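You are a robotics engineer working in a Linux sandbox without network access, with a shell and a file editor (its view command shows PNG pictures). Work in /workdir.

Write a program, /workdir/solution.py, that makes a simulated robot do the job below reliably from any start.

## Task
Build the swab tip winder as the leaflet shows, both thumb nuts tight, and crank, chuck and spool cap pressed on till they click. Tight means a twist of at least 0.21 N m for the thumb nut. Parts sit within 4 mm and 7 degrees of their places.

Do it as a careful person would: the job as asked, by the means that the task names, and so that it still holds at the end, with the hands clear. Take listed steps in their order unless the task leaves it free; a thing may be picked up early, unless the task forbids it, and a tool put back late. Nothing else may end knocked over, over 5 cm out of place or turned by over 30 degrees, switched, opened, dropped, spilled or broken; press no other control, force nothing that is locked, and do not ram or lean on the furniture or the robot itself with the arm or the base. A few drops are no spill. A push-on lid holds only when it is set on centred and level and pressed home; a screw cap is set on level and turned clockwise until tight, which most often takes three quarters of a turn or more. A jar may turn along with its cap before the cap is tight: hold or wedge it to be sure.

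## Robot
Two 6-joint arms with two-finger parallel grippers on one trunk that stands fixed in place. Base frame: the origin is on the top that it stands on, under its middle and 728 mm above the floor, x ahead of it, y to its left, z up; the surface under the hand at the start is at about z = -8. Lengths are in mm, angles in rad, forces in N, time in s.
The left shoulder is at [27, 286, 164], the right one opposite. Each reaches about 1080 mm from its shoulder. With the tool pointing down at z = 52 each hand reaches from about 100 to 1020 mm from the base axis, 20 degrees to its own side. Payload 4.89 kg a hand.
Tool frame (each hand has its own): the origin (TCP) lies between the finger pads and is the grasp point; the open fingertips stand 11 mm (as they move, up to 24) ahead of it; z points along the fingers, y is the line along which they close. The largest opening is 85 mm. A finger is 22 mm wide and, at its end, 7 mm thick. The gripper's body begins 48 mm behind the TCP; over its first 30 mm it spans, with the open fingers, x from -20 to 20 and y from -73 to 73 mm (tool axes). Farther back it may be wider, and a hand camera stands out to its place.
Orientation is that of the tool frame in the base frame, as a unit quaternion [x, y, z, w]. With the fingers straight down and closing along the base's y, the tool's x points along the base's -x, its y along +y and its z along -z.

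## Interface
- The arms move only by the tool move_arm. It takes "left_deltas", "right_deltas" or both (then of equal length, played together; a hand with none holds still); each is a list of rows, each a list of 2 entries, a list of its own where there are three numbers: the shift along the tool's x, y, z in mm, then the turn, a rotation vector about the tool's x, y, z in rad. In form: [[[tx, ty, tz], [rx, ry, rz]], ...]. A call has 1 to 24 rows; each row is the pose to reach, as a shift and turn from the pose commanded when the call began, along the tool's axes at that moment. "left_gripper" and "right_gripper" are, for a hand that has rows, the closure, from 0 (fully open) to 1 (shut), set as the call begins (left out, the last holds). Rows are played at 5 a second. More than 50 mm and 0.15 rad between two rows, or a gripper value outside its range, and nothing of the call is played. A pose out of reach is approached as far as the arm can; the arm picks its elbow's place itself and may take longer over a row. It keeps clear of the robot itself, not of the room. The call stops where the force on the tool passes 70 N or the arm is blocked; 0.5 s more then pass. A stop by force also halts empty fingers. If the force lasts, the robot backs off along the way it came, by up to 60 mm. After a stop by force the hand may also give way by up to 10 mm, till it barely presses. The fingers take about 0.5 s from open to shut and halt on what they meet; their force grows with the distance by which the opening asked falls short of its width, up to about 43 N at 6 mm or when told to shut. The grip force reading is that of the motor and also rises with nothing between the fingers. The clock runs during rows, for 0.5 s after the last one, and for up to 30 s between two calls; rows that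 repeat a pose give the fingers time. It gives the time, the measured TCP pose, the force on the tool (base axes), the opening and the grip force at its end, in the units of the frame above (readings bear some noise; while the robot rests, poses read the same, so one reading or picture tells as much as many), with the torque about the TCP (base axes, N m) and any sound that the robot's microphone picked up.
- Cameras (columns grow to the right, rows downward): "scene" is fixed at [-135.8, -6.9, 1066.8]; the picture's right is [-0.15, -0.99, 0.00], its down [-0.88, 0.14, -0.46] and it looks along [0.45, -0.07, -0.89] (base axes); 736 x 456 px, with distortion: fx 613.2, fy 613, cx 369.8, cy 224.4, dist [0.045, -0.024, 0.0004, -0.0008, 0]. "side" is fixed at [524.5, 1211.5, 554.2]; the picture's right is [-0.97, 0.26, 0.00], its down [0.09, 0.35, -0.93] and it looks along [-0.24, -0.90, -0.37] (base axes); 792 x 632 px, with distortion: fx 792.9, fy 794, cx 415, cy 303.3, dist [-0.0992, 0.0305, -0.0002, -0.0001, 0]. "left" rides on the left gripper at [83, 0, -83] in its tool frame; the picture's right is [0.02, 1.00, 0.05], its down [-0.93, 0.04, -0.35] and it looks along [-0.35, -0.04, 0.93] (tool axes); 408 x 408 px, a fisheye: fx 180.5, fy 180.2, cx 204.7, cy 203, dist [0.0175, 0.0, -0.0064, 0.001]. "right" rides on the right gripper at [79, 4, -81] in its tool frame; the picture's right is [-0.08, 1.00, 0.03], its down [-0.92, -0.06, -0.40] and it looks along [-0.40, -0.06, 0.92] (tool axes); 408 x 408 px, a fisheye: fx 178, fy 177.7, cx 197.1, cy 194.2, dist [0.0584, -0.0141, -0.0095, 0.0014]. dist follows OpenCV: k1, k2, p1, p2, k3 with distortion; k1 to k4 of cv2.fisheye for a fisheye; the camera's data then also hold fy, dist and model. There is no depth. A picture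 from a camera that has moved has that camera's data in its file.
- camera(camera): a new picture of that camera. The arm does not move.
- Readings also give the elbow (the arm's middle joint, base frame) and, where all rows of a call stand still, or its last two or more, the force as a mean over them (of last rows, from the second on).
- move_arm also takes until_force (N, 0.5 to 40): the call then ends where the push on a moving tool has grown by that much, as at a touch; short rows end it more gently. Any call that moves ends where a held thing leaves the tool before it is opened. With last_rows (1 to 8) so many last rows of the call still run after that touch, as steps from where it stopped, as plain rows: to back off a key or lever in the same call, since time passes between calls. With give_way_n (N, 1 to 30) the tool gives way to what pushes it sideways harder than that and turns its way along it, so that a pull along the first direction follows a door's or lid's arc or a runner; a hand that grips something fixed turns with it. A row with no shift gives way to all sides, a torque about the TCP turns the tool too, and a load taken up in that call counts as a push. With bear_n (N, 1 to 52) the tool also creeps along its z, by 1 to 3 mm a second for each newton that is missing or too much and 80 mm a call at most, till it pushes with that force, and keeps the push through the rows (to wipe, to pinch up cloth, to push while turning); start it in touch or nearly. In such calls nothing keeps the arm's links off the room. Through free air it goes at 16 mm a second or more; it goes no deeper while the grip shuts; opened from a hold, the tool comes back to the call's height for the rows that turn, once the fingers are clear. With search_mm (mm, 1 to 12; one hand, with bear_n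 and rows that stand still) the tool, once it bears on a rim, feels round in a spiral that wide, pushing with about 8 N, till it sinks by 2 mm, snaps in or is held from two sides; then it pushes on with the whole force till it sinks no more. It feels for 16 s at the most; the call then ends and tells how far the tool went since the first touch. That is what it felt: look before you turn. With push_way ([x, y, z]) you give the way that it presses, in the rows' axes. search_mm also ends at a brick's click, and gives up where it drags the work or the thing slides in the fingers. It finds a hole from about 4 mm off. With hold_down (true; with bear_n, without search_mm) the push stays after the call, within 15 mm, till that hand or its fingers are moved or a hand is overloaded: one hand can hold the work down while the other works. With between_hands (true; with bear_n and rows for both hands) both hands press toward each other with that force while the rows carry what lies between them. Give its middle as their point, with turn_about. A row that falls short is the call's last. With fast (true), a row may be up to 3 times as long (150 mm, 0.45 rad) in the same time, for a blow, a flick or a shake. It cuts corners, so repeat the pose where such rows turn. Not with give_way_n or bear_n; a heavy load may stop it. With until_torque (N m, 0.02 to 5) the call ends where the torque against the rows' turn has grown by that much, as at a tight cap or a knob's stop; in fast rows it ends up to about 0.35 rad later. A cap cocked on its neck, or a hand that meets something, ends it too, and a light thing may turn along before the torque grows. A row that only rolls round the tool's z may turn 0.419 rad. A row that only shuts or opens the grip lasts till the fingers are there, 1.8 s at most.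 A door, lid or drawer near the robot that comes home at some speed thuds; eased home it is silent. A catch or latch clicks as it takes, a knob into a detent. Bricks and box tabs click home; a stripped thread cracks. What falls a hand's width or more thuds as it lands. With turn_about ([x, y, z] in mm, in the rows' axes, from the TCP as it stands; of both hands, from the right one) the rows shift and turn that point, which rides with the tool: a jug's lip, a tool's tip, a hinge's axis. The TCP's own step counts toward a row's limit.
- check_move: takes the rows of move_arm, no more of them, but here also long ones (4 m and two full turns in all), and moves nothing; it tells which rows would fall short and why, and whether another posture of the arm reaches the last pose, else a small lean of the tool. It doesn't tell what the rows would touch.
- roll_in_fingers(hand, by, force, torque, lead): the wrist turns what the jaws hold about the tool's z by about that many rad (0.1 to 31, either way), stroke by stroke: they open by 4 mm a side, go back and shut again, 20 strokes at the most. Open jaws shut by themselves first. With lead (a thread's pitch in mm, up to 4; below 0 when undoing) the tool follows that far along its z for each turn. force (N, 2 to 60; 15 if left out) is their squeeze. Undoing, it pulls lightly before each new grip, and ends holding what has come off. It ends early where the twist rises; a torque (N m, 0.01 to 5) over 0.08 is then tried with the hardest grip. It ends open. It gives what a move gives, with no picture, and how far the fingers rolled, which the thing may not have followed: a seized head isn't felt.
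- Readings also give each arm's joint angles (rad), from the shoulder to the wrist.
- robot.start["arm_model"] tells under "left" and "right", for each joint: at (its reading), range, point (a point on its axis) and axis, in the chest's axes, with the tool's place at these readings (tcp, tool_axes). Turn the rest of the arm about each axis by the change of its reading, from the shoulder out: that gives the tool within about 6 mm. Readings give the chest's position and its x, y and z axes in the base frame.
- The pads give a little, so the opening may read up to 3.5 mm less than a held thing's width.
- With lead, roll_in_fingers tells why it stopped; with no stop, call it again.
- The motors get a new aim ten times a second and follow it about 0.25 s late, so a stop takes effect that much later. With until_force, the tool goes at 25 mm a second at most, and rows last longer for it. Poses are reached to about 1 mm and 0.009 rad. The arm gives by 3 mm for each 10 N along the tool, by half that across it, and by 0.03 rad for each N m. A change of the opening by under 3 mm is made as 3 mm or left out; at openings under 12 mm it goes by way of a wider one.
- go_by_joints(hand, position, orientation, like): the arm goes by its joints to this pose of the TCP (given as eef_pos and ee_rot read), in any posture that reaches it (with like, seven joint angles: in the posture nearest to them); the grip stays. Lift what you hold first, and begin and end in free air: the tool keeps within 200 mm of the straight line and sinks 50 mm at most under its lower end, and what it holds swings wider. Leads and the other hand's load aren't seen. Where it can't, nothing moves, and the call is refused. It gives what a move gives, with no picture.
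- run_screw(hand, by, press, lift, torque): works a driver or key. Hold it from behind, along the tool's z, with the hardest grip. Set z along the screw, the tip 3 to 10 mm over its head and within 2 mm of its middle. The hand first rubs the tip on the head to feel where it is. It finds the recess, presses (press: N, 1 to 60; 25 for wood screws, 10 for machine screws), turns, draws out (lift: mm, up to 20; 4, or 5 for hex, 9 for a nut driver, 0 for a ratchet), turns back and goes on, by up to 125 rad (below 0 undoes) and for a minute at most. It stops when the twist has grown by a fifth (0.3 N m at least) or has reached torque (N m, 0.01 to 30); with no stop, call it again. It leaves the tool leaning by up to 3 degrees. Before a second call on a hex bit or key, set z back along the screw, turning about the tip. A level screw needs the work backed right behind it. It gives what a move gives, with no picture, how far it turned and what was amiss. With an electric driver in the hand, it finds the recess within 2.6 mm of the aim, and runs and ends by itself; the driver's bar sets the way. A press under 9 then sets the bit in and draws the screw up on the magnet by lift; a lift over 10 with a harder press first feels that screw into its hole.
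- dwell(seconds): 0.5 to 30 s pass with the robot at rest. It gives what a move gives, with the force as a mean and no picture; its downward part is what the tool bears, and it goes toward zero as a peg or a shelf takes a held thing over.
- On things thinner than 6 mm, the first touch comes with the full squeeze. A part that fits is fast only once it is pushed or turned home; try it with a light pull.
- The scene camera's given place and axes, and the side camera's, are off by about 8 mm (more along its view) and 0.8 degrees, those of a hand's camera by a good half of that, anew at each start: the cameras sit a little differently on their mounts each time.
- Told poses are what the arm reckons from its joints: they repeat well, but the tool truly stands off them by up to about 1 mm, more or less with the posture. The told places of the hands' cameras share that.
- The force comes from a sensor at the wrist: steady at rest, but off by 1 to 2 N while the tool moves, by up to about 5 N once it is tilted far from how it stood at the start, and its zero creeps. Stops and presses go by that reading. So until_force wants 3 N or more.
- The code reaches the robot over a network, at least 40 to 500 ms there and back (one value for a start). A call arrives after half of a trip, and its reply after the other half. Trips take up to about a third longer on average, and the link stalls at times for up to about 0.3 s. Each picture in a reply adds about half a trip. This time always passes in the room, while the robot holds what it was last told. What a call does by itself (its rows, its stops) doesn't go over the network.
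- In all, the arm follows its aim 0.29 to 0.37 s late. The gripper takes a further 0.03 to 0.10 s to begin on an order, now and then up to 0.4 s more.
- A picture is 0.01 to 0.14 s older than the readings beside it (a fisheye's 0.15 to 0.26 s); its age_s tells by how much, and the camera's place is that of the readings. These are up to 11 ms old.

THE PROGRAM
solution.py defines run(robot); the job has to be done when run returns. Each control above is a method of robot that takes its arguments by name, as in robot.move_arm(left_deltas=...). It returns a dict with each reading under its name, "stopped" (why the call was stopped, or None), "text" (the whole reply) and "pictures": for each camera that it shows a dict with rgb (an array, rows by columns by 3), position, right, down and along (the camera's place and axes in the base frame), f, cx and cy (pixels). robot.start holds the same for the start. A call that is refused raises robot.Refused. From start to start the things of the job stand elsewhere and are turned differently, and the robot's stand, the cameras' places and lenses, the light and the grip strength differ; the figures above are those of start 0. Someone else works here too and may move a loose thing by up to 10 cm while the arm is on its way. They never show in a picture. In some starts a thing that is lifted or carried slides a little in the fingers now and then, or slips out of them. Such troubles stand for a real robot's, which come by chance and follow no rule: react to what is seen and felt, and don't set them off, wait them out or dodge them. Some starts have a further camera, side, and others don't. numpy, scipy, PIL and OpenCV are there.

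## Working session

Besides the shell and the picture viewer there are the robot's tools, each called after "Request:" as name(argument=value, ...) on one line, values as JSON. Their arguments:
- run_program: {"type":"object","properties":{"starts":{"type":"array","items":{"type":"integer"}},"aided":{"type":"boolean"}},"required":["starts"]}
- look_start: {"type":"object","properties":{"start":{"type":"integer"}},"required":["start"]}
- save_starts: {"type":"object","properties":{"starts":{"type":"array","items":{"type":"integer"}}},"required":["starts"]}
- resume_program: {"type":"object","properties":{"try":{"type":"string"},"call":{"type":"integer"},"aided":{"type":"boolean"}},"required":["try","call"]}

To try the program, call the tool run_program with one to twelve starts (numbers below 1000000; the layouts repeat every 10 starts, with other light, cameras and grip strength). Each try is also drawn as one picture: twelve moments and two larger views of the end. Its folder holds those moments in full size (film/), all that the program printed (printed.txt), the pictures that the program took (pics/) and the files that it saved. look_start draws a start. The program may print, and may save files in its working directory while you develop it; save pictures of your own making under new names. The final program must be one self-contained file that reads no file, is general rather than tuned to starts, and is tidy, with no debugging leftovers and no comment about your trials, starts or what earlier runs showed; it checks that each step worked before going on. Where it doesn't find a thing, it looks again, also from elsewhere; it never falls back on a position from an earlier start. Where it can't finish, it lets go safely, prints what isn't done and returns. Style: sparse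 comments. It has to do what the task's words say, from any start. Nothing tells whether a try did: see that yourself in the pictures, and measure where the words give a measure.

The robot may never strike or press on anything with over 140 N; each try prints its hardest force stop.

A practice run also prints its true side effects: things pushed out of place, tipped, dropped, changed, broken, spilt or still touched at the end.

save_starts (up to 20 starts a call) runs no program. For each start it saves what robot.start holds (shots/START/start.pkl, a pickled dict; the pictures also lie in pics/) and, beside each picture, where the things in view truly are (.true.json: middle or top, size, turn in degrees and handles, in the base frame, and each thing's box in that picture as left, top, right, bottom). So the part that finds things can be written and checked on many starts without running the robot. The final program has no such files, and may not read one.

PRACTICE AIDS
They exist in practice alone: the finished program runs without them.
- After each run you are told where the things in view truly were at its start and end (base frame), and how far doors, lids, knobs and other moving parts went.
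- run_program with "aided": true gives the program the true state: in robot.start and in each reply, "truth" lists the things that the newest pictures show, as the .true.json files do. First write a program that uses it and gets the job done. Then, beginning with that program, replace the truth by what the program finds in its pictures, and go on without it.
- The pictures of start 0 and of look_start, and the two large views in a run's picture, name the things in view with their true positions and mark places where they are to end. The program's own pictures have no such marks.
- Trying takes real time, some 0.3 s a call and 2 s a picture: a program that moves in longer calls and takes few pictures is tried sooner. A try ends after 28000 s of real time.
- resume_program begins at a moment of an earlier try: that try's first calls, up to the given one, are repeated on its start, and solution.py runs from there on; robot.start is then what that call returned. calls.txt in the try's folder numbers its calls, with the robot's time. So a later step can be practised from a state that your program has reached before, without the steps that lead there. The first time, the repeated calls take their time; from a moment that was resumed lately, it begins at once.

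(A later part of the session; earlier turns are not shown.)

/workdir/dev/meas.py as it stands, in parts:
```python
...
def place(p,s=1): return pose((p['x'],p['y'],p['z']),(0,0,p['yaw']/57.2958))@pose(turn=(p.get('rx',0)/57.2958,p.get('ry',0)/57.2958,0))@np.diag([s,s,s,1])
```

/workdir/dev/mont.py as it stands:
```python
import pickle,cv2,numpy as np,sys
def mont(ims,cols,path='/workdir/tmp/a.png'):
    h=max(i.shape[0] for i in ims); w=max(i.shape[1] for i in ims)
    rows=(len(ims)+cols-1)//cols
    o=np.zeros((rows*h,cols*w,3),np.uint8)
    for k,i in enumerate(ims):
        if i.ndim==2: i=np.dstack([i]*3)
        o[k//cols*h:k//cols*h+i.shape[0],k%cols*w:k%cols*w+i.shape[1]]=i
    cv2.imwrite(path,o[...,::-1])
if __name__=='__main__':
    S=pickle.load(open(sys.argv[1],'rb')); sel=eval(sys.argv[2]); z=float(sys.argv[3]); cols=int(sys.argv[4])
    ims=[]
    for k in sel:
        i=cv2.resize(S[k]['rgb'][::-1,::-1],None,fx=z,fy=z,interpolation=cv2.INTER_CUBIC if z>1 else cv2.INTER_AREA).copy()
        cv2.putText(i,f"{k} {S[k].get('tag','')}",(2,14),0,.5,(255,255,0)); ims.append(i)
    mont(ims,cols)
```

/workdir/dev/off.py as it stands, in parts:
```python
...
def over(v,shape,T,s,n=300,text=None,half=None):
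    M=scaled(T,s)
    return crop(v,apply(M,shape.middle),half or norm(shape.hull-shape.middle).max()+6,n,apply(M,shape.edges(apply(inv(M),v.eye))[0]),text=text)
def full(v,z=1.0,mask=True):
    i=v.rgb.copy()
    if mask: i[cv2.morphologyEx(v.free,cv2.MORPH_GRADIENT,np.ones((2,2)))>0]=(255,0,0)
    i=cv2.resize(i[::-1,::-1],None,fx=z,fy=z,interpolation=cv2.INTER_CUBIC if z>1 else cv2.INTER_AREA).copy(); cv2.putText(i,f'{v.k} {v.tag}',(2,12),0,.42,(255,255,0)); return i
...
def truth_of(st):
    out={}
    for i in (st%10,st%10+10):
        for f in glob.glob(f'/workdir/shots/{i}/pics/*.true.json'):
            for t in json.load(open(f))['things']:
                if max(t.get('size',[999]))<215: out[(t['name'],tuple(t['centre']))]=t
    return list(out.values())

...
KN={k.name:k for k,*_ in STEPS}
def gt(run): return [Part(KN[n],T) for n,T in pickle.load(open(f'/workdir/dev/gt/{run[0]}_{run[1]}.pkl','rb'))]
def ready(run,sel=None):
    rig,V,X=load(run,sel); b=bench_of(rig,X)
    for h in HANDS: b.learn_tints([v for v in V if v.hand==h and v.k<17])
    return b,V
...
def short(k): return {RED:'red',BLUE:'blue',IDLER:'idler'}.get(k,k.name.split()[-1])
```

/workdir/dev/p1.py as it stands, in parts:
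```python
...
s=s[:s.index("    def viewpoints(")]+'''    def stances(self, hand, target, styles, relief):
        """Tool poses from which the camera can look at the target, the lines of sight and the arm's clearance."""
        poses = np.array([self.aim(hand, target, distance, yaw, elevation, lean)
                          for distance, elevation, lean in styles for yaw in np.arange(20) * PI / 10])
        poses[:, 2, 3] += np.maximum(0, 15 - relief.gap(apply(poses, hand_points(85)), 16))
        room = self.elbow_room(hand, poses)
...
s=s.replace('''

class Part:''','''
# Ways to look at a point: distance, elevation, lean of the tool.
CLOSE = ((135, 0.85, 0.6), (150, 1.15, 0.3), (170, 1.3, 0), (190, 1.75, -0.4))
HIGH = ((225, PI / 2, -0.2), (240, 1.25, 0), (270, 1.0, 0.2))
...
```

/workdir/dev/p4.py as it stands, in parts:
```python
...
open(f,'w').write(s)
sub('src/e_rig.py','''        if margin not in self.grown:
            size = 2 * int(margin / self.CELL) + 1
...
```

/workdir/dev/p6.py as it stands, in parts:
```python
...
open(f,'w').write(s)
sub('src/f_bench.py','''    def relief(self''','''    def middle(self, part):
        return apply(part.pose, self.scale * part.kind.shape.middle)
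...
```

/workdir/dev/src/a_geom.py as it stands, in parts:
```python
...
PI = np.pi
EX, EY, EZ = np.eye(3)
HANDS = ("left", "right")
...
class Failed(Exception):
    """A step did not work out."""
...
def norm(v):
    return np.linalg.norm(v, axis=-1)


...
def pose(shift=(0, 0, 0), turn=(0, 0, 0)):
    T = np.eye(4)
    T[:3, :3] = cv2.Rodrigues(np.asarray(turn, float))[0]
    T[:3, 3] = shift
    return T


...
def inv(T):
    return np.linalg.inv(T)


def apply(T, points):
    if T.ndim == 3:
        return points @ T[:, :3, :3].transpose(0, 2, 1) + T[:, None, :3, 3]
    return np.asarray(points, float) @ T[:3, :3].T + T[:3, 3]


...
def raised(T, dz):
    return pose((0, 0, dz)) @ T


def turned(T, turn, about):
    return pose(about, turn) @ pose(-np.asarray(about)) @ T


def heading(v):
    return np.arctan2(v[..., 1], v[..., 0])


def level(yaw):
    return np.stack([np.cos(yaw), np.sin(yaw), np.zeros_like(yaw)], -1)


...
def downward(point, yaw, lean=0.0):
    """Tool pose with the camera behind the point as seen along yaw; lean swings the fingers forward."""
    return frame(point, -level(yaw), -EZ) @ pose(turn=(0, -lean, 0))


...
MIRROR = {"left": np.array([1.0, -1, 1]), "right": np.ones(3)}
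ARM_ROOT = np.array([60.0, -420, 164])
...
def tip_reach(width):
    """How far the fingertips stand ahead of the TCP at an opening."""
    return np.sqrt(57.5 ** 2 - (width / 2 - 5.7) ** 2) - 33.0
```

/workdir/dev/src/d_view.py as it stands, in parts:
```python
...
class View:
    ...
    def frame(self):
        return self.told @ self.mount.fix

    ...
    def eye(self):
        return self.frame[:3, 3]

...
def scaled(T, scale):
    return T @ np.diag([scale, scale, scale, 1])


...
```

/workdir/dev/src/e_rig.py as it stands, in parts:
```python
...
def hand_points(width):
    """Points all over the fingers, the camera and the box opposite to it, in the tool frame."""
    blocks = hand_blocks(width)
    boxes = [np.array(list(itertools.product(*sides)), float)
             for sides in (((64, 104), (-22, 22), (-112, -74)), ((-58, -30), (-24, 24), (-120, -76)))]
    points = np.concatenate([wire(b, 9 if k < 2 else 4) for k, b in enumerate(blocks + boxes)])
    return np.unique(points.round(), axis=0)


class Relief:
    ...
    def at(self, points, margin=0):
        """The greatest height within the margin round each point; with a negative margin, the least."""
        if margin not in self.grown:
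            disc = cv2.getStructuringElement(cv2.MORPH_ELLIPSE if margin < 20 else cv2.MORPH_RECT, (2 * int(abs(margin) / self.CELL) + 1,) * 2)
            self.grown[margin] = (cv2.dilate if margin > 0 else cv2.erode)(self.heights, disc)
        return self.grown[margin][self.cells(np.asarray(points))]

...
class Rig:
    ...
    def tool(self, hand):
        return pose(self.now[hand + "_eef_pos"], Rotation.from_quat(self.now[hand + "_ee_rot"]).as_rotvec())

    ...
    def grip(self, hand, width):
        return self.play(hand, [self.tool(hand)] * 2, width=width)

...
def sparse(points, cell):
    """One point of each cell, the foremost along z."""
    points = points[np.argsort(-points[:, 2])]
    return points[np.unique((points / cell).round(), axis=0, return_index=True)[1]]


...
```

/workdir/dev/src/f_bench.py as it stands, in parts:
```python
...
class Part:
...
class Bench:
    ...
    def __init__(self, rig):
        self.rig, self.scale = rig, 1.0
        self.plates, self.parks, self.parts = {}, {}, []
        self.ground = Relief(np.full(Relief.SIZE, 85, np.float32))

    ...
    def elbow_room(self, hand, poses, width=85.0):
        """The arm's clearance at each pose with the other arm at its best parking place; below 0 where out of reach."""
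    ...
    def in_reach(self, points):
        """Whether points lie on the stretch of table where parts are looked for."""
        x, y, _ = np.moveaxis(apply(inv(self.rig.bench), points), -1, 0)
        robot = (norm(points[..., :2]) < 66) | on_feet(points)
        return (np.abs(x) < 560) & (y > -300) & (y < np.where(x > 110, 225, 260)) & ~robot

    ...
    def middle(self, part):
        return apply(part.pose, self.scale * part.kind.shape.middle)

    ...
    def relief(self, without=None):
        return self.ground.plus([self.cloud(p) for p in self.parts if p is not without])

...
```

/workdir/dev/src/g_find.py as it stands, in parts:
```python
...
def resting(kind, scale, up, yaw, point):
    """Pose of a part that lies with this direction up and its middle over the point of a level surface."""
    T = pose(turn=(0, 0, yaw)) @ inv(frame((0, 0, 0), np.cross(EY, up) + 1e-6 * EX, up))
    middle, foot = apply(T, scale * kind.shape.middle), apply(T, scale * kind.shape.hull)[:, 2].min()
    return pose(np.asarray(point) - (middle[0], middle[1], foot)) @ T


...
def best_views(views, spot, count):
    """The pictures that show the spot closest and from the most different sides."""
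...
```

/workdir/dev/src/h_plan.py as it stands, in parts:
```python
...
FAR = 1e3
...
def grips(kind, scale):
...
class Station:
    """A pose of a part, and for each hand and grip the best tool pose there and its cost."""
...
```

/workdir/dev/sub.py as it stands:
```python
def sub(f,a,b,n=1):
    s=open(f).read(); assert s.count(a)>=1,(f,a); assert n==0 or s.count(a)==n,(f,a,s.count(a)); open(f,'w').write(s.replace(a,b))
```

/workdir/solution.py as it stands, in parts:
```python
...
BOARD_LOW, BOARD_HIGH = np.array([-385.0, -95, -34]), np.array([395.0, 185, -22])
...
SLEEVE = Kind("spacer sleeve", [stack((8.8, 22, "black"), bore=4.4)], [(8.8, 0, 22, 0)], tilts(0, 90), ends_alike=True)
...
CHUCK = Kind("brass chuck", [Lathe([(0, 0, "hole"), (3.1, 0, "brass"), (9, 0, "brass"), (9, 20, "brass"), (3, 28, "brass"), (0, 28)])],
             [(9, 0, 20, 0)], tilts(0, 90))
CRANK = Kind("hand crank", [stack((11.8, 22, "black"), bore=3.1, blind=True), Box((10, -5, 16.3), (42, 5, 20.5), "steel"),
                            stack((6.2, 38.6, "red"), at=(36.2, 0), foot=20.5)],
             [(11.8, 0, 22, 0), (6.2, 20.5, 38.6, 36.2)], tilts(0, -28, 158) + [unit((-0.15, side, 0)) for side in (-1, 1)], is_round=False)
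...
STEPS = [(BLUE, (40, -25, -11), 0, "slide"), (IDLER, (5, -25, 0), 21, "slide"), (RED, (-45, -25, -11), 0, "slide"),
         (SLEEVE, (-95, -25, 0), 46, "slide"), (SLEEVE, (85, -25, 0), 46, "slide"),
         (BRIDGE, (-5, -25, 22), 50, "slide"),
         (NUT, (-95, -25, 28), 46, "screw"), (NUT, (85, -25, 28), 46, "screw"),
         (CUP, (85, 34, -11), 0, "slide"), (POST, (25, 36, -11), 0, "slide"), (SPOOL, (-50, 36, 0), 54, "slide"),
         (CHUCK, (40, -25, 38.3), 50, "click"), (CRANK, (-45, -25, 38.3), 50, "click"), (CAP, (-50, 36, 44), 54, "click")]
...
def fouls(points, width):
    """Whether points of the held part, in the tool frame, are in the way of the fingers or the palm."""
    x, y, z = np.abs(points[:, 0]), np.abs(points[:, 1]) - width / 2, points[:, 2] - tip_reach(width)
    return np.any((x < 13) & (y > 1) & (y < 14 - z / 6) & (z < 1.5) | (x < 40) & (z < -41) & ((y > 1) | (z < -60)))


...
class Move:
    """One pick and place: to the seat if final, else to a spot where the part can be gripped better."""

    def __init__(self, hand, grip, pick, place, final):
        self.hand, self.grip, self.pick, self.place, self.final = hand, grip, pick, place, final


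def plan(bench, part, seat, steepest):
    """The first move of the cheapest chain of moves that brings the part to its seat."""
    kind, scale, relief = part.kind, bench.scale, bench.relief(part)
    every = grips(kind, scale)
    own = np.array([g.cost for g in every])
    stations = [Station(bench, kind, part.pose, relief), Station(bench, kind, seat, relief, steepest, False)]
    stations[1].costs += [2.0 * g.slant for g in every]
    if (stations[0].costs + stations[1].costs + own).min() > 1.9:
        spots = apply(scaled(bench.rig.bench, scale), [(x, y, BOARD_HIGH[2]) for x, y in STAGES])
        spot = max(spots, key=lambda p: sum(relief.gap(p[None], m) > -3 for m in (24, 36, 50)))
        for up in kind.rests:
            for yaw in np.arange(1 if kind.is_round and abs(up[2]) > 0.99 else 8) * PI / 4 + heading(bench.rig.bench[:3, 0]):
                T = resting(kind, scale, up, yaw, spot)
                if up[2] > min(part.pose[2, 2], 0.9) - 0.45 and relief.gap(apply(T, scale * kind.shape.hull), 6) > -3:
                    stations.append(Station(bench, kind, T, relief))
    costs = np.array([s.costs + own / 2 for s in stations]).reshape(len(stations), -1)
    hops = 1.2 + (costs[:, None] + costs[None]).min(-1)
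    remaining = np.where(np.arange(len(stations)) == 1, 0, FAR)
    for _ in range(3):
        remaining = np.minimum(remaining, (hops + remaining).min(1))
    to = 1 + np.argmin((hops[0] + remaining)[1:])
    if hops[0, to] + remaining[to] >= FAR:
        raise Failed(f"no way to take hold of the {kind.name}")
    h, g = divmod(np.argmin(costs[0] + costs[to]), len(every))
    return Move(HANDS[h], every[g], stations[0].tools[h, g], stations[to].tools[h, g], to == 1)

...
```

View /workdir/start0/pics/000_scene.png

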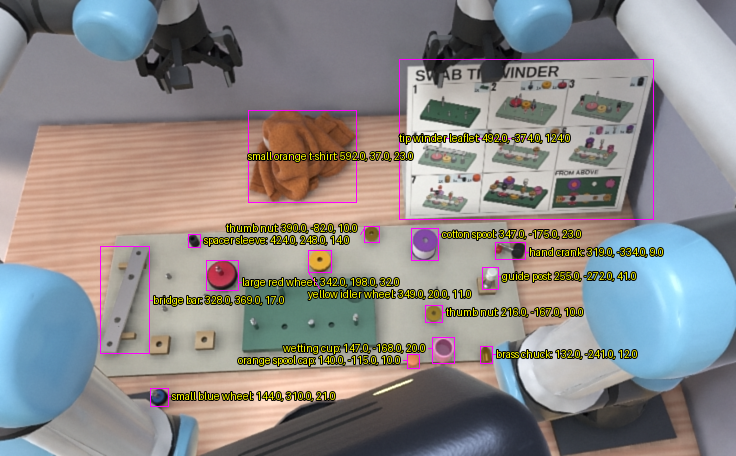

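```bash
cd /workdir/dev; export OMP_NUM_THREADS=1 OPENBLAS_NUM_THREADS=1; cat > t13.py <<'E'
from off import *
for run,kind in [((12,5),CHUCK),((8,1),CHUCK)]:
    b,A=ready(run,lambda k,s:k<17); G=gt(run); p=min((p for p in G if p.kind is kind),key=lambda p:abs(p.pose[2,2])); b.parts=[p]
    E=grips(kind,b.scale); rel=b.relief(p)
    def show(T):
        S=Station(b,kind,T,rel); return [sorted({round(np.degrees(E[g].slant)) for g in np.flatnonzero(S.costs[h]<FAR)}) for h in (0,1)],S
    r,S0=show(p.pose); print(run,len(E),b.middle(p),p.pose[:3,2],r)
    spot=apply(scaled(b.rig.bench,b.scale),(-30,125,-22))
    r,S1=show(resting(kind,b.scale,EZ,0,spot)); print(' up',spot,r)
    for yaw in np.arange(8)*PI/4:
        r,S=show(resting(kind,b.scale,EX,yaw,spot)); print(' ',r,(S.costs+S0.costs).min(),(S.costs+S1.costs).min())
P=np.array([t['centre'] for st in range(10) for t in truth_of(st) if t['name'] in KN])
d=np.minimum(norm(P[:,:2]-(60,420)),norm(P[:,:2]-(60,-420))); print(np.sort(d)[:30],np.sort(norm(P[:,:2]))[:10],np.sort(P[:,0])[:10])
E
python t13.py
```

```text
(12, 5) 398 [ 271.56 -282.25    9.  ] [-0.97 -0.26  0.  ] [[55, 62, 75, 90, 105, 118, 125, 132], [90, 105, 118, 125, 132]]
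 up [353.68 -12.21   0.03] [[0, 10, 20, 28, 35, 41, 48, 55], [0, 10, 20, 28, 35, 41, 48, 55, 62]]
  [[62, 75, 90, 105], [62, 75, 90, 105]] 0.3362386057116454 1000.0928674169177
  [[55, 62, 75, 90, 105, 118], [55, 62, 75, 90, 105, 118]] 0.33632137222944514 1000.0928674169177
  [[35, 41, 48, 55, 62, 75, 90, 105, 118, 125, 132], [35, 41, 48, 55, 62, 75, 90, 105, 118, 125, 132, 145]] 0.3289772372891697 1000.0928674169177
  [[48, 55, 62, 75, 90, 105, 118], [48, 55, 62, 75, 90, 105, 118]] 0.23484906965489738 1000.0928674169177
  [[62, 75, 90, 105, 118], [62, 75, 90, 105, 118]] 0.23135558584589738 1000.0928674169177
  [[62, 75, 90, 105], [62, 75, 90, 105]] 0.2314030428688394 1000.0928674169177
  [[41, 48, 55, 62, 75, 90, 105, 118, 125, 132, 145], [35, 41, 48, 55, 62, 75, 90, 105, 118, 125, 132, 145]] 0.3250421060559483 1000.0928674169177
  [[55, 62, 75, 90, 105, 118, 125], [55, 62, 75, 90, 105, 118, 125]] 0.3426158163963198 1000.0928674169177
(8, 1) 406 [ 200.92 -301.29   12.52] [-0.88 -0.48  0.  ] [[75, 90, 105, 118, 125, 132, 145], [105, 118, 125, 132, 145]]
 up [325.2   16.48   3.  ] [[0, 10, 20, 28, 35, 41, 48, 55, 62], [0, 10, 20, 28, 35, 41, 48, 55, 62]]
  [[55, 62, 75, 90, 105], [55, 62, 75, 90, 105]] 0.728516056023891 1.644771601420381
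  [[55, 62, 75, 90, 105, 118], [55, 62, 75, 90, 105, 118]] 0.6765300552130707 1000.091966631694
  [[35, 41, 48, 55, 62, 75, 90, 105, 118, 125, 132, 145], [41, 48, 55, 62, 75, 90, 105, 118, 125, 132, 145]] 0.6419854788451032 1.7061833688468557
  [[55, 62, 75, 90, 105, 118], [55, 62, 75, 90, 105, 118]] 0.5291759170931123 2.0952370199413934
  [[62, 75, 90, 105, 118, 125], [62, 75, 90, 105, 118, 125]] 0.5295933347180172 1000.091966631694
  [[62, 75, 90, 105, 118, 132], [62, 75, 90, 105, 118]] 0.5302313628740088 1000.091966631694
  [[35, 41, 48, 55, 62, 75, 90, 105, 118, 125, 132, 145], [35, 41, 48, 55, 62, 75, 90, 105, 118, 125, 132]] 0.6229760087979874 1.8422085756911566
  [[55, 62, 75, 90, 105, 118, 125], [55, 62, 75, 90, 105, 118, 125]] 0.7643672607384229 1.7963935114457565
[124.79 125.54 128.76 129.69 129.85 130.61 137.71 138.41 138.65 141.61 145.36 149.33 149.93 150.34 155.62 157.99 162.89 166.03 166.05 166.81 167.03 169.59
 173.63 176.14 179.42 180.36 184.5  190.55 192.17 192.94] [ 96.05 125.43 126.7  127.   141.4  142.13 147.38 156.4  181.18 191.78] [  1.  49.  73.  75.  78.  91.  94.  97. 101. 101.]
```

```bash
cd /workdir/dev; export OMP_NUM_THREADS=1 OPENBLAS_NUM_THREADS=1; cat > t13.py <<'E'
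from off import *
for run,kind in [((12,5),CHUCK)]:
    b,A=ready(run,lambda k,s:k<17); G=gt(run); p=min((p for p in G if p.kind is kind),key=lambda p:abs(p.pose[2,2])); b.parts=[p]
    E=grips(kind,b.scale); rel=b.relief(p)
    def show(T):
        S=Station(b,kind,T,rel); d={}
        for g in np.flatnonzero(S.costs.min(0)<FAR):
            t=E[g].tool; a=round(np.degrees(E[g].slant)*np.sign(t[0,2]))
            if 25<abs(a)<65: d.setdefault(a,[]).append(round(S.costs[:,g].min(),2))
        return {a:(len(v),float(min(v))) for a,v in d.items()}
    spot=apply(scaled(b.rig.bench,b.scale),(-30,125,-22))
    print(b.scale,' up',spot,show(resting(kind,b.scale,EZ,0,spot)))
    for yaw in np.arange(8)*PI/4:
        print(' ',show(resting(kind,b.scale,EX,yaw+heading(b.rig.bench[:3,0]),spot)))
    d={}
    for g in E: a=round(np.degrees(g.slant)*np.sign(g.tool[0,2])); d[a]=d.get(a,0)+1
    print(d)
E
python t13.py
```

```text
0.9320339686059582  up [353.68 -12.21   0.03] {28: (1, 0.14), 35: (1, 0.18), 41: (1, 0.32), -28: (1, 0.14), -35: (1, 0.18), -41: (1, 0.32), -48: (1, 0.29), -55: (2, 0.47), -62: (2, 0.96)}
  {35: (5, 0.73), 41: (4, 0.53), 48: (4, 0.49), 55: (5, 0.44), 62: (5, 0.41), -48: (4, 0.54), -55: (5, 0.44), -62: (5, 0.41)}
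  {55: (1, 0.35), 62: (3, 0.29), -55: (1, 0.49), -62: (3, 0.29)}
  {-62: (2, 0.29)}
  {41: (4, 0.49), 48: (4, 0.36), 55: (5, 0.32), 62: (5, 0.29), -55: (5, 0.51), -62: (5, 0.29)}
  {28: (5, 1.46), 35: (5, 0.62), 41: (4, 0.53), 48: (4, 0.49), 55: (5, 0.44), 62: (5, 0.41), -48: (4, 0.54), -55: (5, 0.44), -62: (5, 0.41)}
  {55: (1, 1.06), 62: (5, 0.7), -55: (1, 1.06), -62: (3, 0.82)}
  {62: (2, 0.89)}
  {55: (1, 1.06), 62: (5, 0.7), -55: (1, 1.06), -62: (3, 0.82)}
{0: 16, 10: 10, 20: 11, 28: 13, 35: 12, 41: 10, 48: 10, 55: 12, 62: 12, 75: 14, 90: 12, 105: 14, 118: 12, 125: 12, 132: 10, 145: 12, 160: 11, 180: 8, -10: 10, -20: 11, -28: 13, -35: 12, -41: 10, -48: 10, -55: 12, -62: 12, -75: 14, -90: 12, -105: 14, -118: 12, -125: 12, -132: 10, -145: 12, -160: 11}
```

```bash
cd /workdir/dev; export OMP_NUM_THREADS=1 OPENBLAS_NUM_THREADS=1; cp -r src src_old1; cat > src/h_plan.py <<'E'


# ---------------------------------------------------------------- planning grips

FAR = 1e3
SLANTS = np.radians([10, 20, 28, 35, 41, 48, 55, 62, 75, 90, 105, 118, 125, 132, 145, 160])
STAGES = [(x, 125, BOARD_HIGH[2]) for x in (-30, 40, -100, 110, -170, 180)]
PLAY = 10


class Grip:
    """A way to hold a part: the tool's pose in the part's frame, and the angle between their axes."""

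    def __init__(self, tool, width, slant, cost):
        self.tool, self.width, self.slant, self.cost = tool, width, slant, cost


def fouls(points, width):
    """Whether points of the held part, in the tool frame, are in the way of the fingers or the palm."""
    x, y, z = np.abs(points[:, 0]), np.abs(points[:, 1]) - width / 2, points[:, 2] - tip_reach(width)
    return np.any((x < 13) & (y > 1) & (y < 14 - z / 6) & (z < 1.5) | (x < 40) & (z < -41) & ((y > 1) | (z < -60)))


def side_grips(band, spin, rank):
    half, low, high, x = band
    line, reach = np.linspace((x, 0, low), (x, 0, high), 41), tip_reach(2 * half)
    for slant in (0, PI, *SLANTS, *-SLANTS):
        corner = (half - 1.8 - 11 * abs(np.cos(slant))) / max(abs(np.sin(slant)), 0.01)
        for depth in {min(corner, 8), 6 * abs(np.sin(slant))} if slant % PI else {0}:
            for tip in np.arange(low - 20, high + 20, max(2, (high - low) / 9) if slant else 1):
                tool = downward((x, 0, tip), spin, slant) @ pose((0, 0, depth - reach))
                across, _, along = apply(inv(tool), line).T
                cover = np.mean((np.abs(across) < 11) & (along < reach) & (along > reach - 37)) * max(1, (high - low) / 20)
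                if cover > 0.28:
                    yield Grip(tool, 2 * half, abs(slant), 0.3 * rank + abs(1 - cover) + 0.01 * abs(tip - (low + high) / 2))


def end_grips(solid, scale, spin):
    length, centre = scale * np.ptp(solid.z), scale * (solid.at + (solid.z[0] + solid.z[-1]) / 2 * EZ)
    for side, shift, depth in itertools.product((-1, 1), (-4, 0, 4), (2.5, 6)):
        tool = frame(centre, level(spin + side * PI / 2), -level(spin)) @ pose((shift, 0, depth - tip_reach(length)))
        yield Grip(tool, length, PI / 2, 1.2 - 0.08 * depth + 0.02 * abs(shift))


@lru_cache(maxsize=None)
def grips(kind, scale, spin):
    found = [g for rank, band in enumerate(kind.bands) for g in side_grips(scale * np.array(band), spin, rank)]
    found += [g for solid in kind.shape.solids if isinstance(solid, Lathe)
              for turn in ([0] if kind.is_round else (-0.6, -0.3, 0, 0.3, 0.6)) for g in end_grips(solid, scale, spin + turn)]
    return [g for g in found if not fouls(apply(inv(g.tool), scale * kind.shape.hull), g.width)]


def symmetries(kind, scale, flips=True):
    spins = [pose(turn=(0, 0, a)) for a in (np.arange(24) * PI / 12 if kind.is_round else [0])]
    flip = turned(np.eye(4), (PI, 0, 0), (0, 0, scale * kind.shape.middle[2]))
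    return np.array(spins + [S @ flip for S in spins if kind.ends_alike and flips])


@lru_cache(maxsize=None)
def hand_outline(width):
    points = np.concatenate([hand_points(width), hand_points(min(85, width + PLAY))])
    low = points[:, 2] > -8
    return sparse(points[low], 2), sparse(points[~low], 9)


class Station:
    """For each hand and grip, the best tool pose at one of these like poses of a part, and its cost."""

    def __init__(self, bench, every, stances, relief, steepest=PI, extra=0.0):
        self.costs, self.tools = np.full((2, len(every)), FAR), np.zeros((2, len(every), 4, 4))
        tools = stances @ np.array([g.tool for g in every])[:, None]
        slants, widths = np.array([(g.slant, round(g.width)) for g in every]).T
        usable = (tools[..., 2, 2] < -0.45) & (np.abs(tools[..., 2, 1]) < 0.55) & (slants <= steepest)[:, None]
        costs = (extra + 0.5 * (1 + tools[..., 2, 2]) + np.abs(tools[..., 2, 1]))[usable]
        owners, tools = np.nonzero(usable)[0], tools[usable]
        for width in set(widths[owners]):
            (tips, body), these = hand_outline(width), np.flatnonzero(widths[owners] == width)
            for points, margin, least, plenty, price in ((tips, 2, 1, 3, 0.1), (body, 6, 4, 14, 0.03), (tips, 6, -FAR, 1, 0.1)):
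                gap = relief.gap(apply(tools[these], points), margin)
                costs[these] += np.where(gap > least, np.clip(price * (plenty - gap), 0, 0.3), FAR)
                these = these[gap > least]
        owners, tools, costs = (values[costs < FAR] for values in (owners, tools, costs))
        for h, hand in enumerate(HANDS if len(tools) else ()):
            room = np.minimum(*(bench.elbow_room(hand, raised(tools, dz), 50.0) for dz in (0, 80)))
            total = np.where(room > 4, costs + 0.9 * (1 - room / 60) ** 2 + 1e-4 * norm(tools[:, :3, 3] - ARM_ROOT * MIRROR[hand]), FAR)
            order = np.argsort(-total)
            self.costs[h, owners[order]], self.tools[h, owners[order]] = total[order], tools[order]


class Move:
    """One pick and place: to the seat if final, else to a spot where the part can be gripped better."""

    def __init__(self, hand, grip, pick, place, final):
        self.hand, self.grip, self.pick, self.place, self.final = hand, grip, pick, place, final


def free_spots(bench, relief):
    spots = apply(scaled(bench.rig.bench, bench.scale), STAGES)
    return sorted(spots, key=lambda p: -sum(relief.gap(p[None], margin) > -3 for margin in (24, 36, 50)))


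def plan(bench, part, seat, steepest, direct=True):
    """The first move of the cheapest chain of moves that brings the part to its seat."""
    kind, scale, relief, up = part.kind, bench.scale, bench.relief(part), part.pose[2, :3]
    spins = {0} if kind.is_round else {*np.arange(4) * PI / 4, *(round(heading(u) % PI, 2) for u in kind.rests + [up])}
    every = [g for spin in spins for turn in (0, PI)[:2 - kind.is_round] for g in grips(kind, scale, spin + turn)]
    own, alike = np.array([g.cost for g in every]), symmetries(kind, scale)
    # Shutting jaws swing a small lying part into line.
    skews = np.array([0, -0.35, 0.35] if kind.shape.size < 20 and abs(up[2]) < 0.3 else [0])
    here = part.pose @ pose(turn=(0, 0, heading(up) * kind.is_round))
    stations = [Station(bench, every, np.concatenate([turned(here, a * EZ, bench.middle(part)) @ alike for a in skews]), relief,
                        extra=np.repeat(3 * np.abs(skews), len(alike))),
                Station(bench, every, seat @ symmetries(kind, scale, False), relief, steepest)]
    stations[1].costs += [2.0 * g.slant for g in every]
    for spot in free_spots(bench, relief)[:3] + [None]:
        costs = np.array([s.costs + own / 2 for s in stations]).reshape(len(stations), -1)
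        hops = 1.2 + np.array([(costs + row).min(1) for row in costs])
        hops[0, 1] += 0 if direct else FAR
        remaining = np.where(np.arange(len(stations)) == 1, 0, FAR)
        for _ in range(3):
            remaining = np.minimum(remaining, (hops + remaining).min(1))
        to = 1 + np.argmin((hops[0] + remaining)[1:])
        if hops[0, to] + remaining[to] < (3.1 if len(stations) == 2 else FAR):
            h, g = divmod(np.argmin(costs[0] + costs[to]), len(every))
            return Move(HANDS[h], every[g], stations[0].tools[h, g], stations[to].tools[h, g], to == 1)
        for rest in kind.rests if spot is not None else ():
            for yaw in np.arange(1 if kind.is_round and abs(rest[2]) > 0.99 else 8) * PI / 4 + heading(bench.rig.bench[:3, 0]):
                T = resting(kind, scale, rest, yaw, spot)
                if rest[2] > min(up[2], 0.9) - 0.45 and relief.gap(apply(T, scale * kind.shape.hull), 6) > -3:
                    stations.append(Station(bench, every, T @ alike, relief))
    raise Failed(f"no way to take hold of the {kind.name}")
E
python - <<'E'
from sub import sub
sub('src/e_rig.py','return np.unique(points.round(), axis=0)','return np.unique(points.round(1), axis=0)')
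sub('src/f_bench.py','self.plates, self.parks, self.parts = {}, {}, []','self.plates, self.parks, self.parts, self.phantoms = {}, {}, [], []')
E
cat > t9.py <<'E'
from off import *
def chain_of(b,p,kind,seat,fit):
    S=b.rig.bench@pose(b.scale*np.array(seat),(0,0,PI*(kind is CRANK))); r=short(kind)
    for _ in range(5):
        try: m=plan(b,p,S,0.01 if fit!='slide' else 1.0)
        except Failed as e: r+=' FAIL'; break
        r+=f" {m.hand[0]}{round(np.degrees(m.grip.slant))}{'e'*int(abs(m.grip.tool[2,1])>.9)}/{b.elbow_room(m.hand,[m.pick],50)[0]:.0f}"
        p.pose=m.place@inv(m.grip.tool)
        if m.final: break
    else: r+=' LOOP'
    p.pose=S; p.seated=True; return r
if __name__=='__main__':
  for run in [(8,1),(8,7),(8,8),(8,9),(12,0),(12,3),(12,4),(12,5),(12,6),(12,12)][int(sys.argv[1])::2]:
    b,A=ready(run,lambda k,s:k<17); b.parts=gt(run); rep=[]; t0=time.time()
    for kind,seat,meet,fit in STEPS:
        rep.append(chain_of(b,[p for p in b.parts if p.kind is kind and not p.seated][0],kind,seat,fit))
    print(run,f'{time.time()-t0:.0f}s','; '.join(rep),flush=True)
E
(timeout 560 python t9.py 0 > /workdir/tmp/o0.txt 2>&1 & timeout 560 python t9.py 1 > /workdir/tmp/o1.txt 2>&1; wait); cat /workdir/tmp/o0.txt /workdir/tmp/o1.txt
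```

```text
(8, 1) 67s blue r0/38; idler l0/47; red l75/12 r0/34; sleeve r0/51; sleeve r0/14; bar r0/38; nut l0/15; nut l0/54; cup l0/38; post l0/46; spool r0/29; chuck l90/34 r35/28 r0/50; crank l90/51 r41/29 l0/34; cap r0/41
(8, 8) 59s blue r0/38; idler l0/47; red l0/10; sleeve r10/17; sleeve r0/10; bar r0/40; nut l28/6 l0/48; nut r10/11 r0/48; cup l0/32; post r0/35; spool r0/21; chuck r48/16 r0/48; crank r90e/40 r35/9 r0/32; cap l0/55
(12, 0) 45s blue r0/9; idler l0/48; red l0/47; sleeve l0/19; sleeve r0/24; bar r0/57; nut l0/50; nut l0/18; cup l0/38; post l0/52; spool r0/47; chuck l41/38 l0/48; crank l41/53 l0/47; cap l0/49
(12, 4) 53s blue r0/32; idler l0/47; red r0/52; sleeve l0/35; sleeve l0/19; bar l0/41; nut l0/38; nut l0/32; cup l0/49; post l0/52; spool l0/42; chuck l41/39 l0/47; crank l90e/38 r41/52 l0/36; cap r0/24
(12, 6) 64s blue r0/38; idler l0/47; red r75/16 r0/28; sleeve r0/50; sleeve r0/37; bar r0/52; nut l0/53; nut l0/51; cup l0/34; post r0/42; spool r0/47; chuck l55/19 r0/47; crank r105/34 r35/8 r0/32; cap l0/7
(8, 7) 59s blue r0/36; idler l0/47; red r0/38; sleeve r0/51; sleeve r0/38; bar r0/13; nut l0/33; nut r10/19 r0/47; cup l0/25; post r0/41; spool r0/10; chuck l90/38 l48/46 r0/47; crank r90e/44 l41/41 r0/47; cap l0/34
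(8, 9) 55s blue r0/38; idler r35/10; red r0/49; sleeve FAIL; sleeve r0/49; bar r0/38; nut l0/15; nut r0/47; cup l0/55; post r0/48; spool r10/20; chuck l90/36 r41/29 r0/47; crank l48/23 r0/47; cap l0/12
(12, 3) 48s blue l0/33; idler r0/48; red l0/46; sleeve r10/26; sleeve r0/25; bar r0/34; nut l0/34; nut r0/38; cup l10/17; post l0/39; spool r10/23; chuck l90e/5 r55/29 r0/47; crank r48/15 r0/36; cap l10/12 r0/47
(12, 5) 59s blue r0/7; idler r0/48; red l0/47; sleeve r0/42; sleeve r0/36; bar r0/45; nut l0/55; nut l0/34; cup l0/18; post r0/45; spool r0/27; chuck l90/38 r41/38 r0/50; crank FAIL; cap r0/23
(12, 12) 42s blue r0/38; idler l0/47; red l0/39; sleeve r0/38; sleeve r0/36; bar r0/47; nut l0/55; nut r0/43; cup l0/51; post r0/48; spool r0/30; chuck r35/14 r0/47; crank r41/42 r0/39; cap l0/39
```

```bash
cd /workdir/dev; export OMP_NUM_THREADS=1 OPENBLAS_NUM_THREADS=1; cat > t13.py <<'E'
from off import *
ims=[]
for run,kind in [((8,9),SLEEVE),((12,5),CRANK)]:
    b,A=ready(run); G=gt(run); p=min((p for p in G if p.kind is kind),key=lambda p:abs(p.pose[2,2])); b.parts=G if kind is SLEEVE else [p]
    c=b.middle(p); print(run,c,'axis',p.pose[:3,2],p.pose[:3,0],p.pose[:3,3],b.table,b.board,[(short(q.kind),(b.middle(q)-c).round()) for q in b.parts if 0<norm(b.middle(q)-c)<130])
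    print('parks',{h:[q[0] for q in b.parks[h]] for h in HANDS})
    for h in HANDS:
      for lean in (-.6,-.3,0,.3,.6):
        P=np.array([downward(c,y,lean)@pose((0,0,-20)) for y in np.arange(24)*PI/12])
        print(h,lean,np.minimum(b.elbow_room(h,P,50),b.elbow_room(h,raised(P,80),50)).round().astype(int))
    ims+=[over(v,kind.shape,p.pose,b.scale,400,half=150) for v in best_views(A,b.middle(p),3)]
mont(ims,3)
E
python t13.py
```

```text
(8, 9) [164.61 345.39   1.05] axis [ 0.12 -0.99  0.  ] [-0.  0.  1.] [163.35 356.1    1.07] -8.16049548252515 3.6041836989687255 [('sleeve', array([ 85., -10.,  14.])), ('bar', array([ 40., -63.,  18.]))]
parks {'left': [np.float64(0.1), np.float64(0.7), np.float64(1.3), np.float64(-0.6), np.float64(1.9), np.float64(-1.2), np.float64(2.4)], 'right': [np.float64(0.1), np.float64(-0.15), np.float64(0.1), np.float64(-0.5), np.float64(0.7), np.float64(1.3), np.float64(-0.6), np.float64(1.9), np.float64(-1.2), np.float64(2.4)]}
left -0.6 [-1 -1 -1 -1 -1 -1 -1 -1 -1 -1 -1 -1 -1 -1 -1 -1 -1 -1 -1  4 11 18  7 -1]
left -0.3 [-1 -1 -1 -1 -1 -1 -1 -1 -1 -1 -1 -1 -1 -1 -1 -1 -1 -1 -1 -1 -1 -1 -1 -1]
left 0 [-1 -1 -1 -1 -1 -1 -1 -1 -1 -1 -1 -1 -1 -1 -1 -1 -1 -1 -1 -1 -1 -1 -1 -1]
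left 0.3 [-1 -1 -1 -1 -1 -1 -1 -1 -1 -1 -1 -1 -1 -1 -1 -1 -1 -1 -1 -1 -1 -1 -1 -1]
left 0.6 [-1 -1 -1 -1 -1 -1 -1  4 11 19 21 13  6 -1 -1 -1 -1 -1 -1 -1 -1 -1 -1 -1]
right -0.6 [ 6 -1 -1 -1 -1 -1 -1 -1 -1 -1 -1 -1 -1 -1 -1 -1 -1 -1 -1  4 11 19 21 13]
right -0.3 [ 1 -1 -1 -1 -1 -1 -1 -1 -1 -1 -1 -1 -1 -1 -1 -1 -1 -1 -1  2 -1 -1 -1 -1]
right 0 [-1 -1 -1 -1 -1 -1 -1 -1 -1 -1 -1 -1 -1 -1 -1 -1 -1 -1 -1 -1 -1 -1 -1 -1]
right 0.3 [-1 -1 -1 -1 -1 -1 -1  2 10 18 20 12  4 -1 -1 -1 -1 -1 -1 -1 -1 -1 -1 -1]
right 0.6 [-1 -1 -1 -1 -1 -1 -1  4 11 19 21 13  6 -1 -1 -1 -1 -1 -1 -1 -1 -1 -1 -1]
(12, 5) [ 196.57 -433.99   -1.88] axis [-0.57 -0.82 -0.  ] [-0.81  0.56 -0.15] [ 218.62 -427.09    0.26] -10.85646109331502 0.3279465299564812 []
parks {'left': [np.float64(0.1), np.float64(0.7), np.float64(1.3), np.float64(-0.6), np.float64(1.9), np.float64(-1.2), np.float64(2.4)], 'right': [np.float64(-0.15), np.float64(0.1), np.float64(-0.5), np.float64(0.7), np.float64(1.3), np.float64(-0.6), np.float64(1.9), np.float64(-1.2), np.float64(2.4)]}
left -0.6 [26 22 14  7 -1 -1 -1 -1 -1 -1 -1 -1 -1 -1 -1 -1 -1 -1 -1 -1 -1 -1 -1 -1]
left -0.3 [-1  1  9  1 -1 -1 -1 -1 -1 -1 -1 -1 -1 -1 -1 -1 -1 -1 -1 -1 -1 -1 -1 -1]
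left 0 [-1 -1 -1 -1 -1 -1 -1 -1 -1 -1 -1 -1 -1 -1 -1 -1 -1 -1 -1 -1 -1 -1 -1 -1]
left 0.3 [-1 -1 -1 -1 -1 -1 -1 -1 -1 -1 -1 21 28 21 13  1 -1 -1 -1 -1 -1 -1 -1 -1]
left 0.6 [-1 -1 -1 -1 -1 -1 -1 -1 -1 -1 -1 -1 26 22 14  7 -1 -1 -1 -1 -1 -1 -1 -1]
right -0.6 [24 22 14  7 -1 -1 -1 -1 -1 -1 -1 -1 -1 -1 -1 -1 -1 -1 -1 -1 -1 -1  3 14]
right -0.3 [-1 -1 -1 -1 -1 -1 -1 -1 -1 -1 -1 -1 -1 -1 -1 -1 -1 -1 -1 -1 -1 -1 -1 -1]
right 0 [-1 -1 -1 -1 -1 -1 -1 -1 -1 -1 -1 -1 -1 -1 -1 -1 -1 -1 -1 -1 -1 -1 -1 -1]
right 0.3 [-1 -1 -1 -1 -1 -1 -1 -1 -1 -1 -1 -1 -1 -1 -1 -1 -1 -1 -1 -1 -1 -1 -1 -1]
right 0.6 [-1 -1 -1 -1 -1 -1 -1 -1 -1 -1 17 28 30 22 14  7 -1 -1 -1 -1 -1 -1 -1 -1]
```

View /workdir/tmp/a.png

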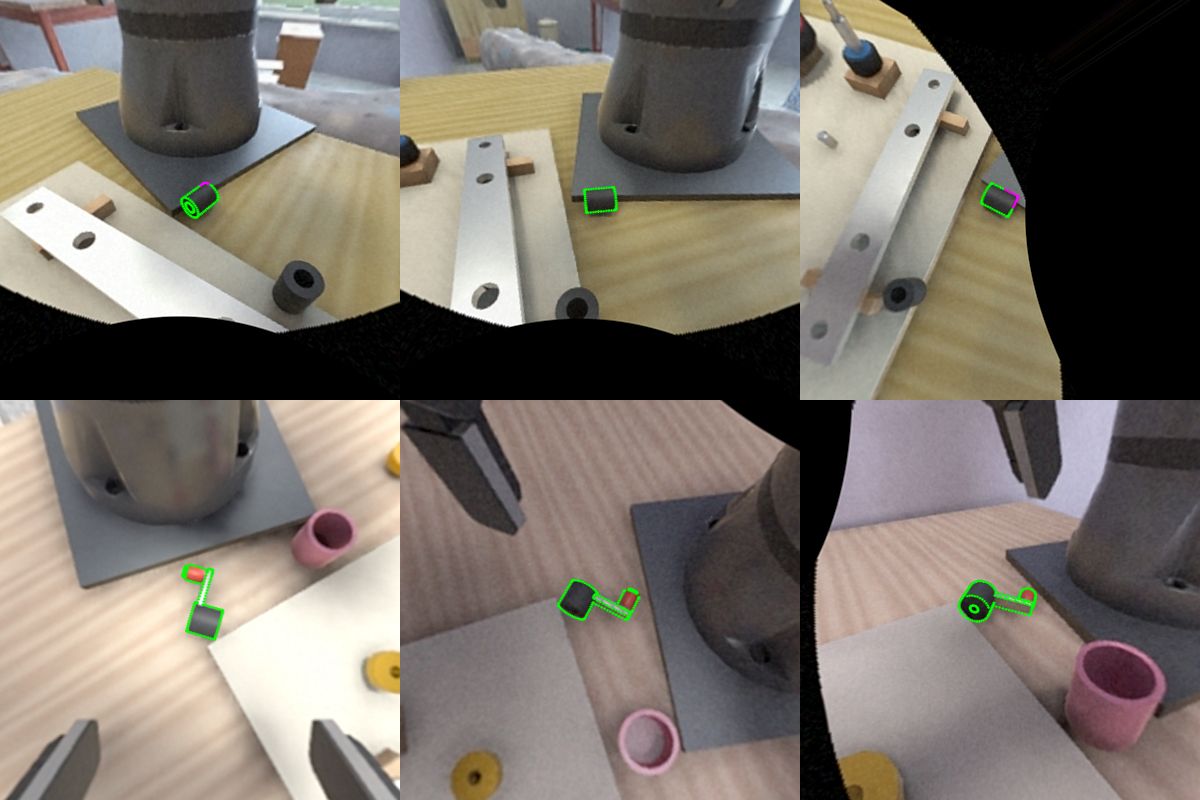

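```bash
cd /workdir/dev; export OMP_NUM_THREADS=1 OPENBLAS_NUM_THREADS=1; python - <<'E'
from sub import sub
f='src/h_plan.py'
sub(f,'PLAY = 10','PLAY = 6')
sub(f,'(tips, 6, -FAR, 1, 0.1)','(tips, 8, -FAR, 1, 0.1)')
sub(f,'''    for side, shift, depth in itertools.product((-1, 1), (-4, 0, 4), (2.5, 6)):
        tool = frame(centre, level(spin + side * PI / 2), -level(spin)) @ pose((shift, 0, depth - tip_reach(length)))
        yield Grip(tool, length, PI / 2, 1.2 - 0.08 * depth + 0.02 * abs(shift))
''','''    face = scale * min(solid.r[solid.z == z].max() for z in solid.z[[0, -1]])
    for side, shift, depth in itertools.product((-1, 1), (-8, -4, 0, 4, 8), {min(max(-4, 6 - face), 2.5), 2.5, 6}):
        tool = frame(centre, level(spin + side * PI / 2), -level(spin)) @ pose((shift, 0, depth - tip_reach(length)))
        yield Grip(tool, length, PI / 2, 1.5 - 0.08 * depth + 0.05 * abs(shift))
''')
E
cat > t14.py <<'E'
from t9 import *
rng=np.random.default_rng(int(sys.argv[1]))
for run,kind in [((8,9),SLEEVE),((12,5),CRANK)][int(sys.argv[1])::2]:
    b,A=ready(run,lambda k,s:k<17); G=gt(run); p=min((p for p in G if p.kind is kind),key=lambda p:abs(p.pose[2,2])); b.parts=G if kind is SLEEVE else [p]
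    st=[s for s in STEPS if s[0] is kind][0]; print(chain_of(b,p,kind,st[1],st[3]))
t0=time.time(); n=0
while time.time()-t0<400:
    run=SETS[rng.integers(len(SETS))]; b,A=ready(run,lambda k,s:k<17)
    for _ in range(4):
        i=rng.choice([0,1,2,3,6,8,9,10,11,11,12,12,13]); kind,seat,_,fit=STEPS[i]
        b.parts=[Part(k,b.rig.bench@pose(b.scale*np.array(s),(0,0,PI*(k is CRANK)))) for k,s,*_ in STEPS[:i]]; rel=b.relief()
        while True:
            c=np.array([rng.uniform(40,300),rng.uniform(-480,480),0]); d=min(norm(c[:2]-(60,420)),norm(c[:2]-(60,-420)))
            if not (122<d<170 or 95<norm(c)<130) or not b.in_reach(c): continue
            c[2]=b.floor.at(c); up=kind.rests[rng.integers(len(kind.rests))]; T=resting(kind,b.scale,up,rng.uniform(0,7),c); P=apply(T,b.scale*kind.shape.hull)
            if rel.gap(P,2)>-.5: break
        p=Part(kind,T); b.parts.append(p); r=chain_of(b,p,kind,seat,fit); n+=1
        if 'FAIL' in r or 'LOOP' in r: print(run,c.round(),round(d),up,T[:3,2],r,flush=True)
print(n)
E
(timeout 560 python t14.py 0 > /workdir/tmp/o0.txt 2>&1 & timeout 560 python t14.py 1 > /workdir/tmp/o1.txt 2>&1; wait); cat /workdir/tmp/o0.txt /workdir/tmp/o1.txt
```

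```text
sleeve r90e/4 r35/29
48
crank l90e/11 r48/49 r0/39
(12, 3) [181. 449.  -8.] 124 [ 0.  0. -1.] [-0.  0. -1.] cap FAIL
56
```

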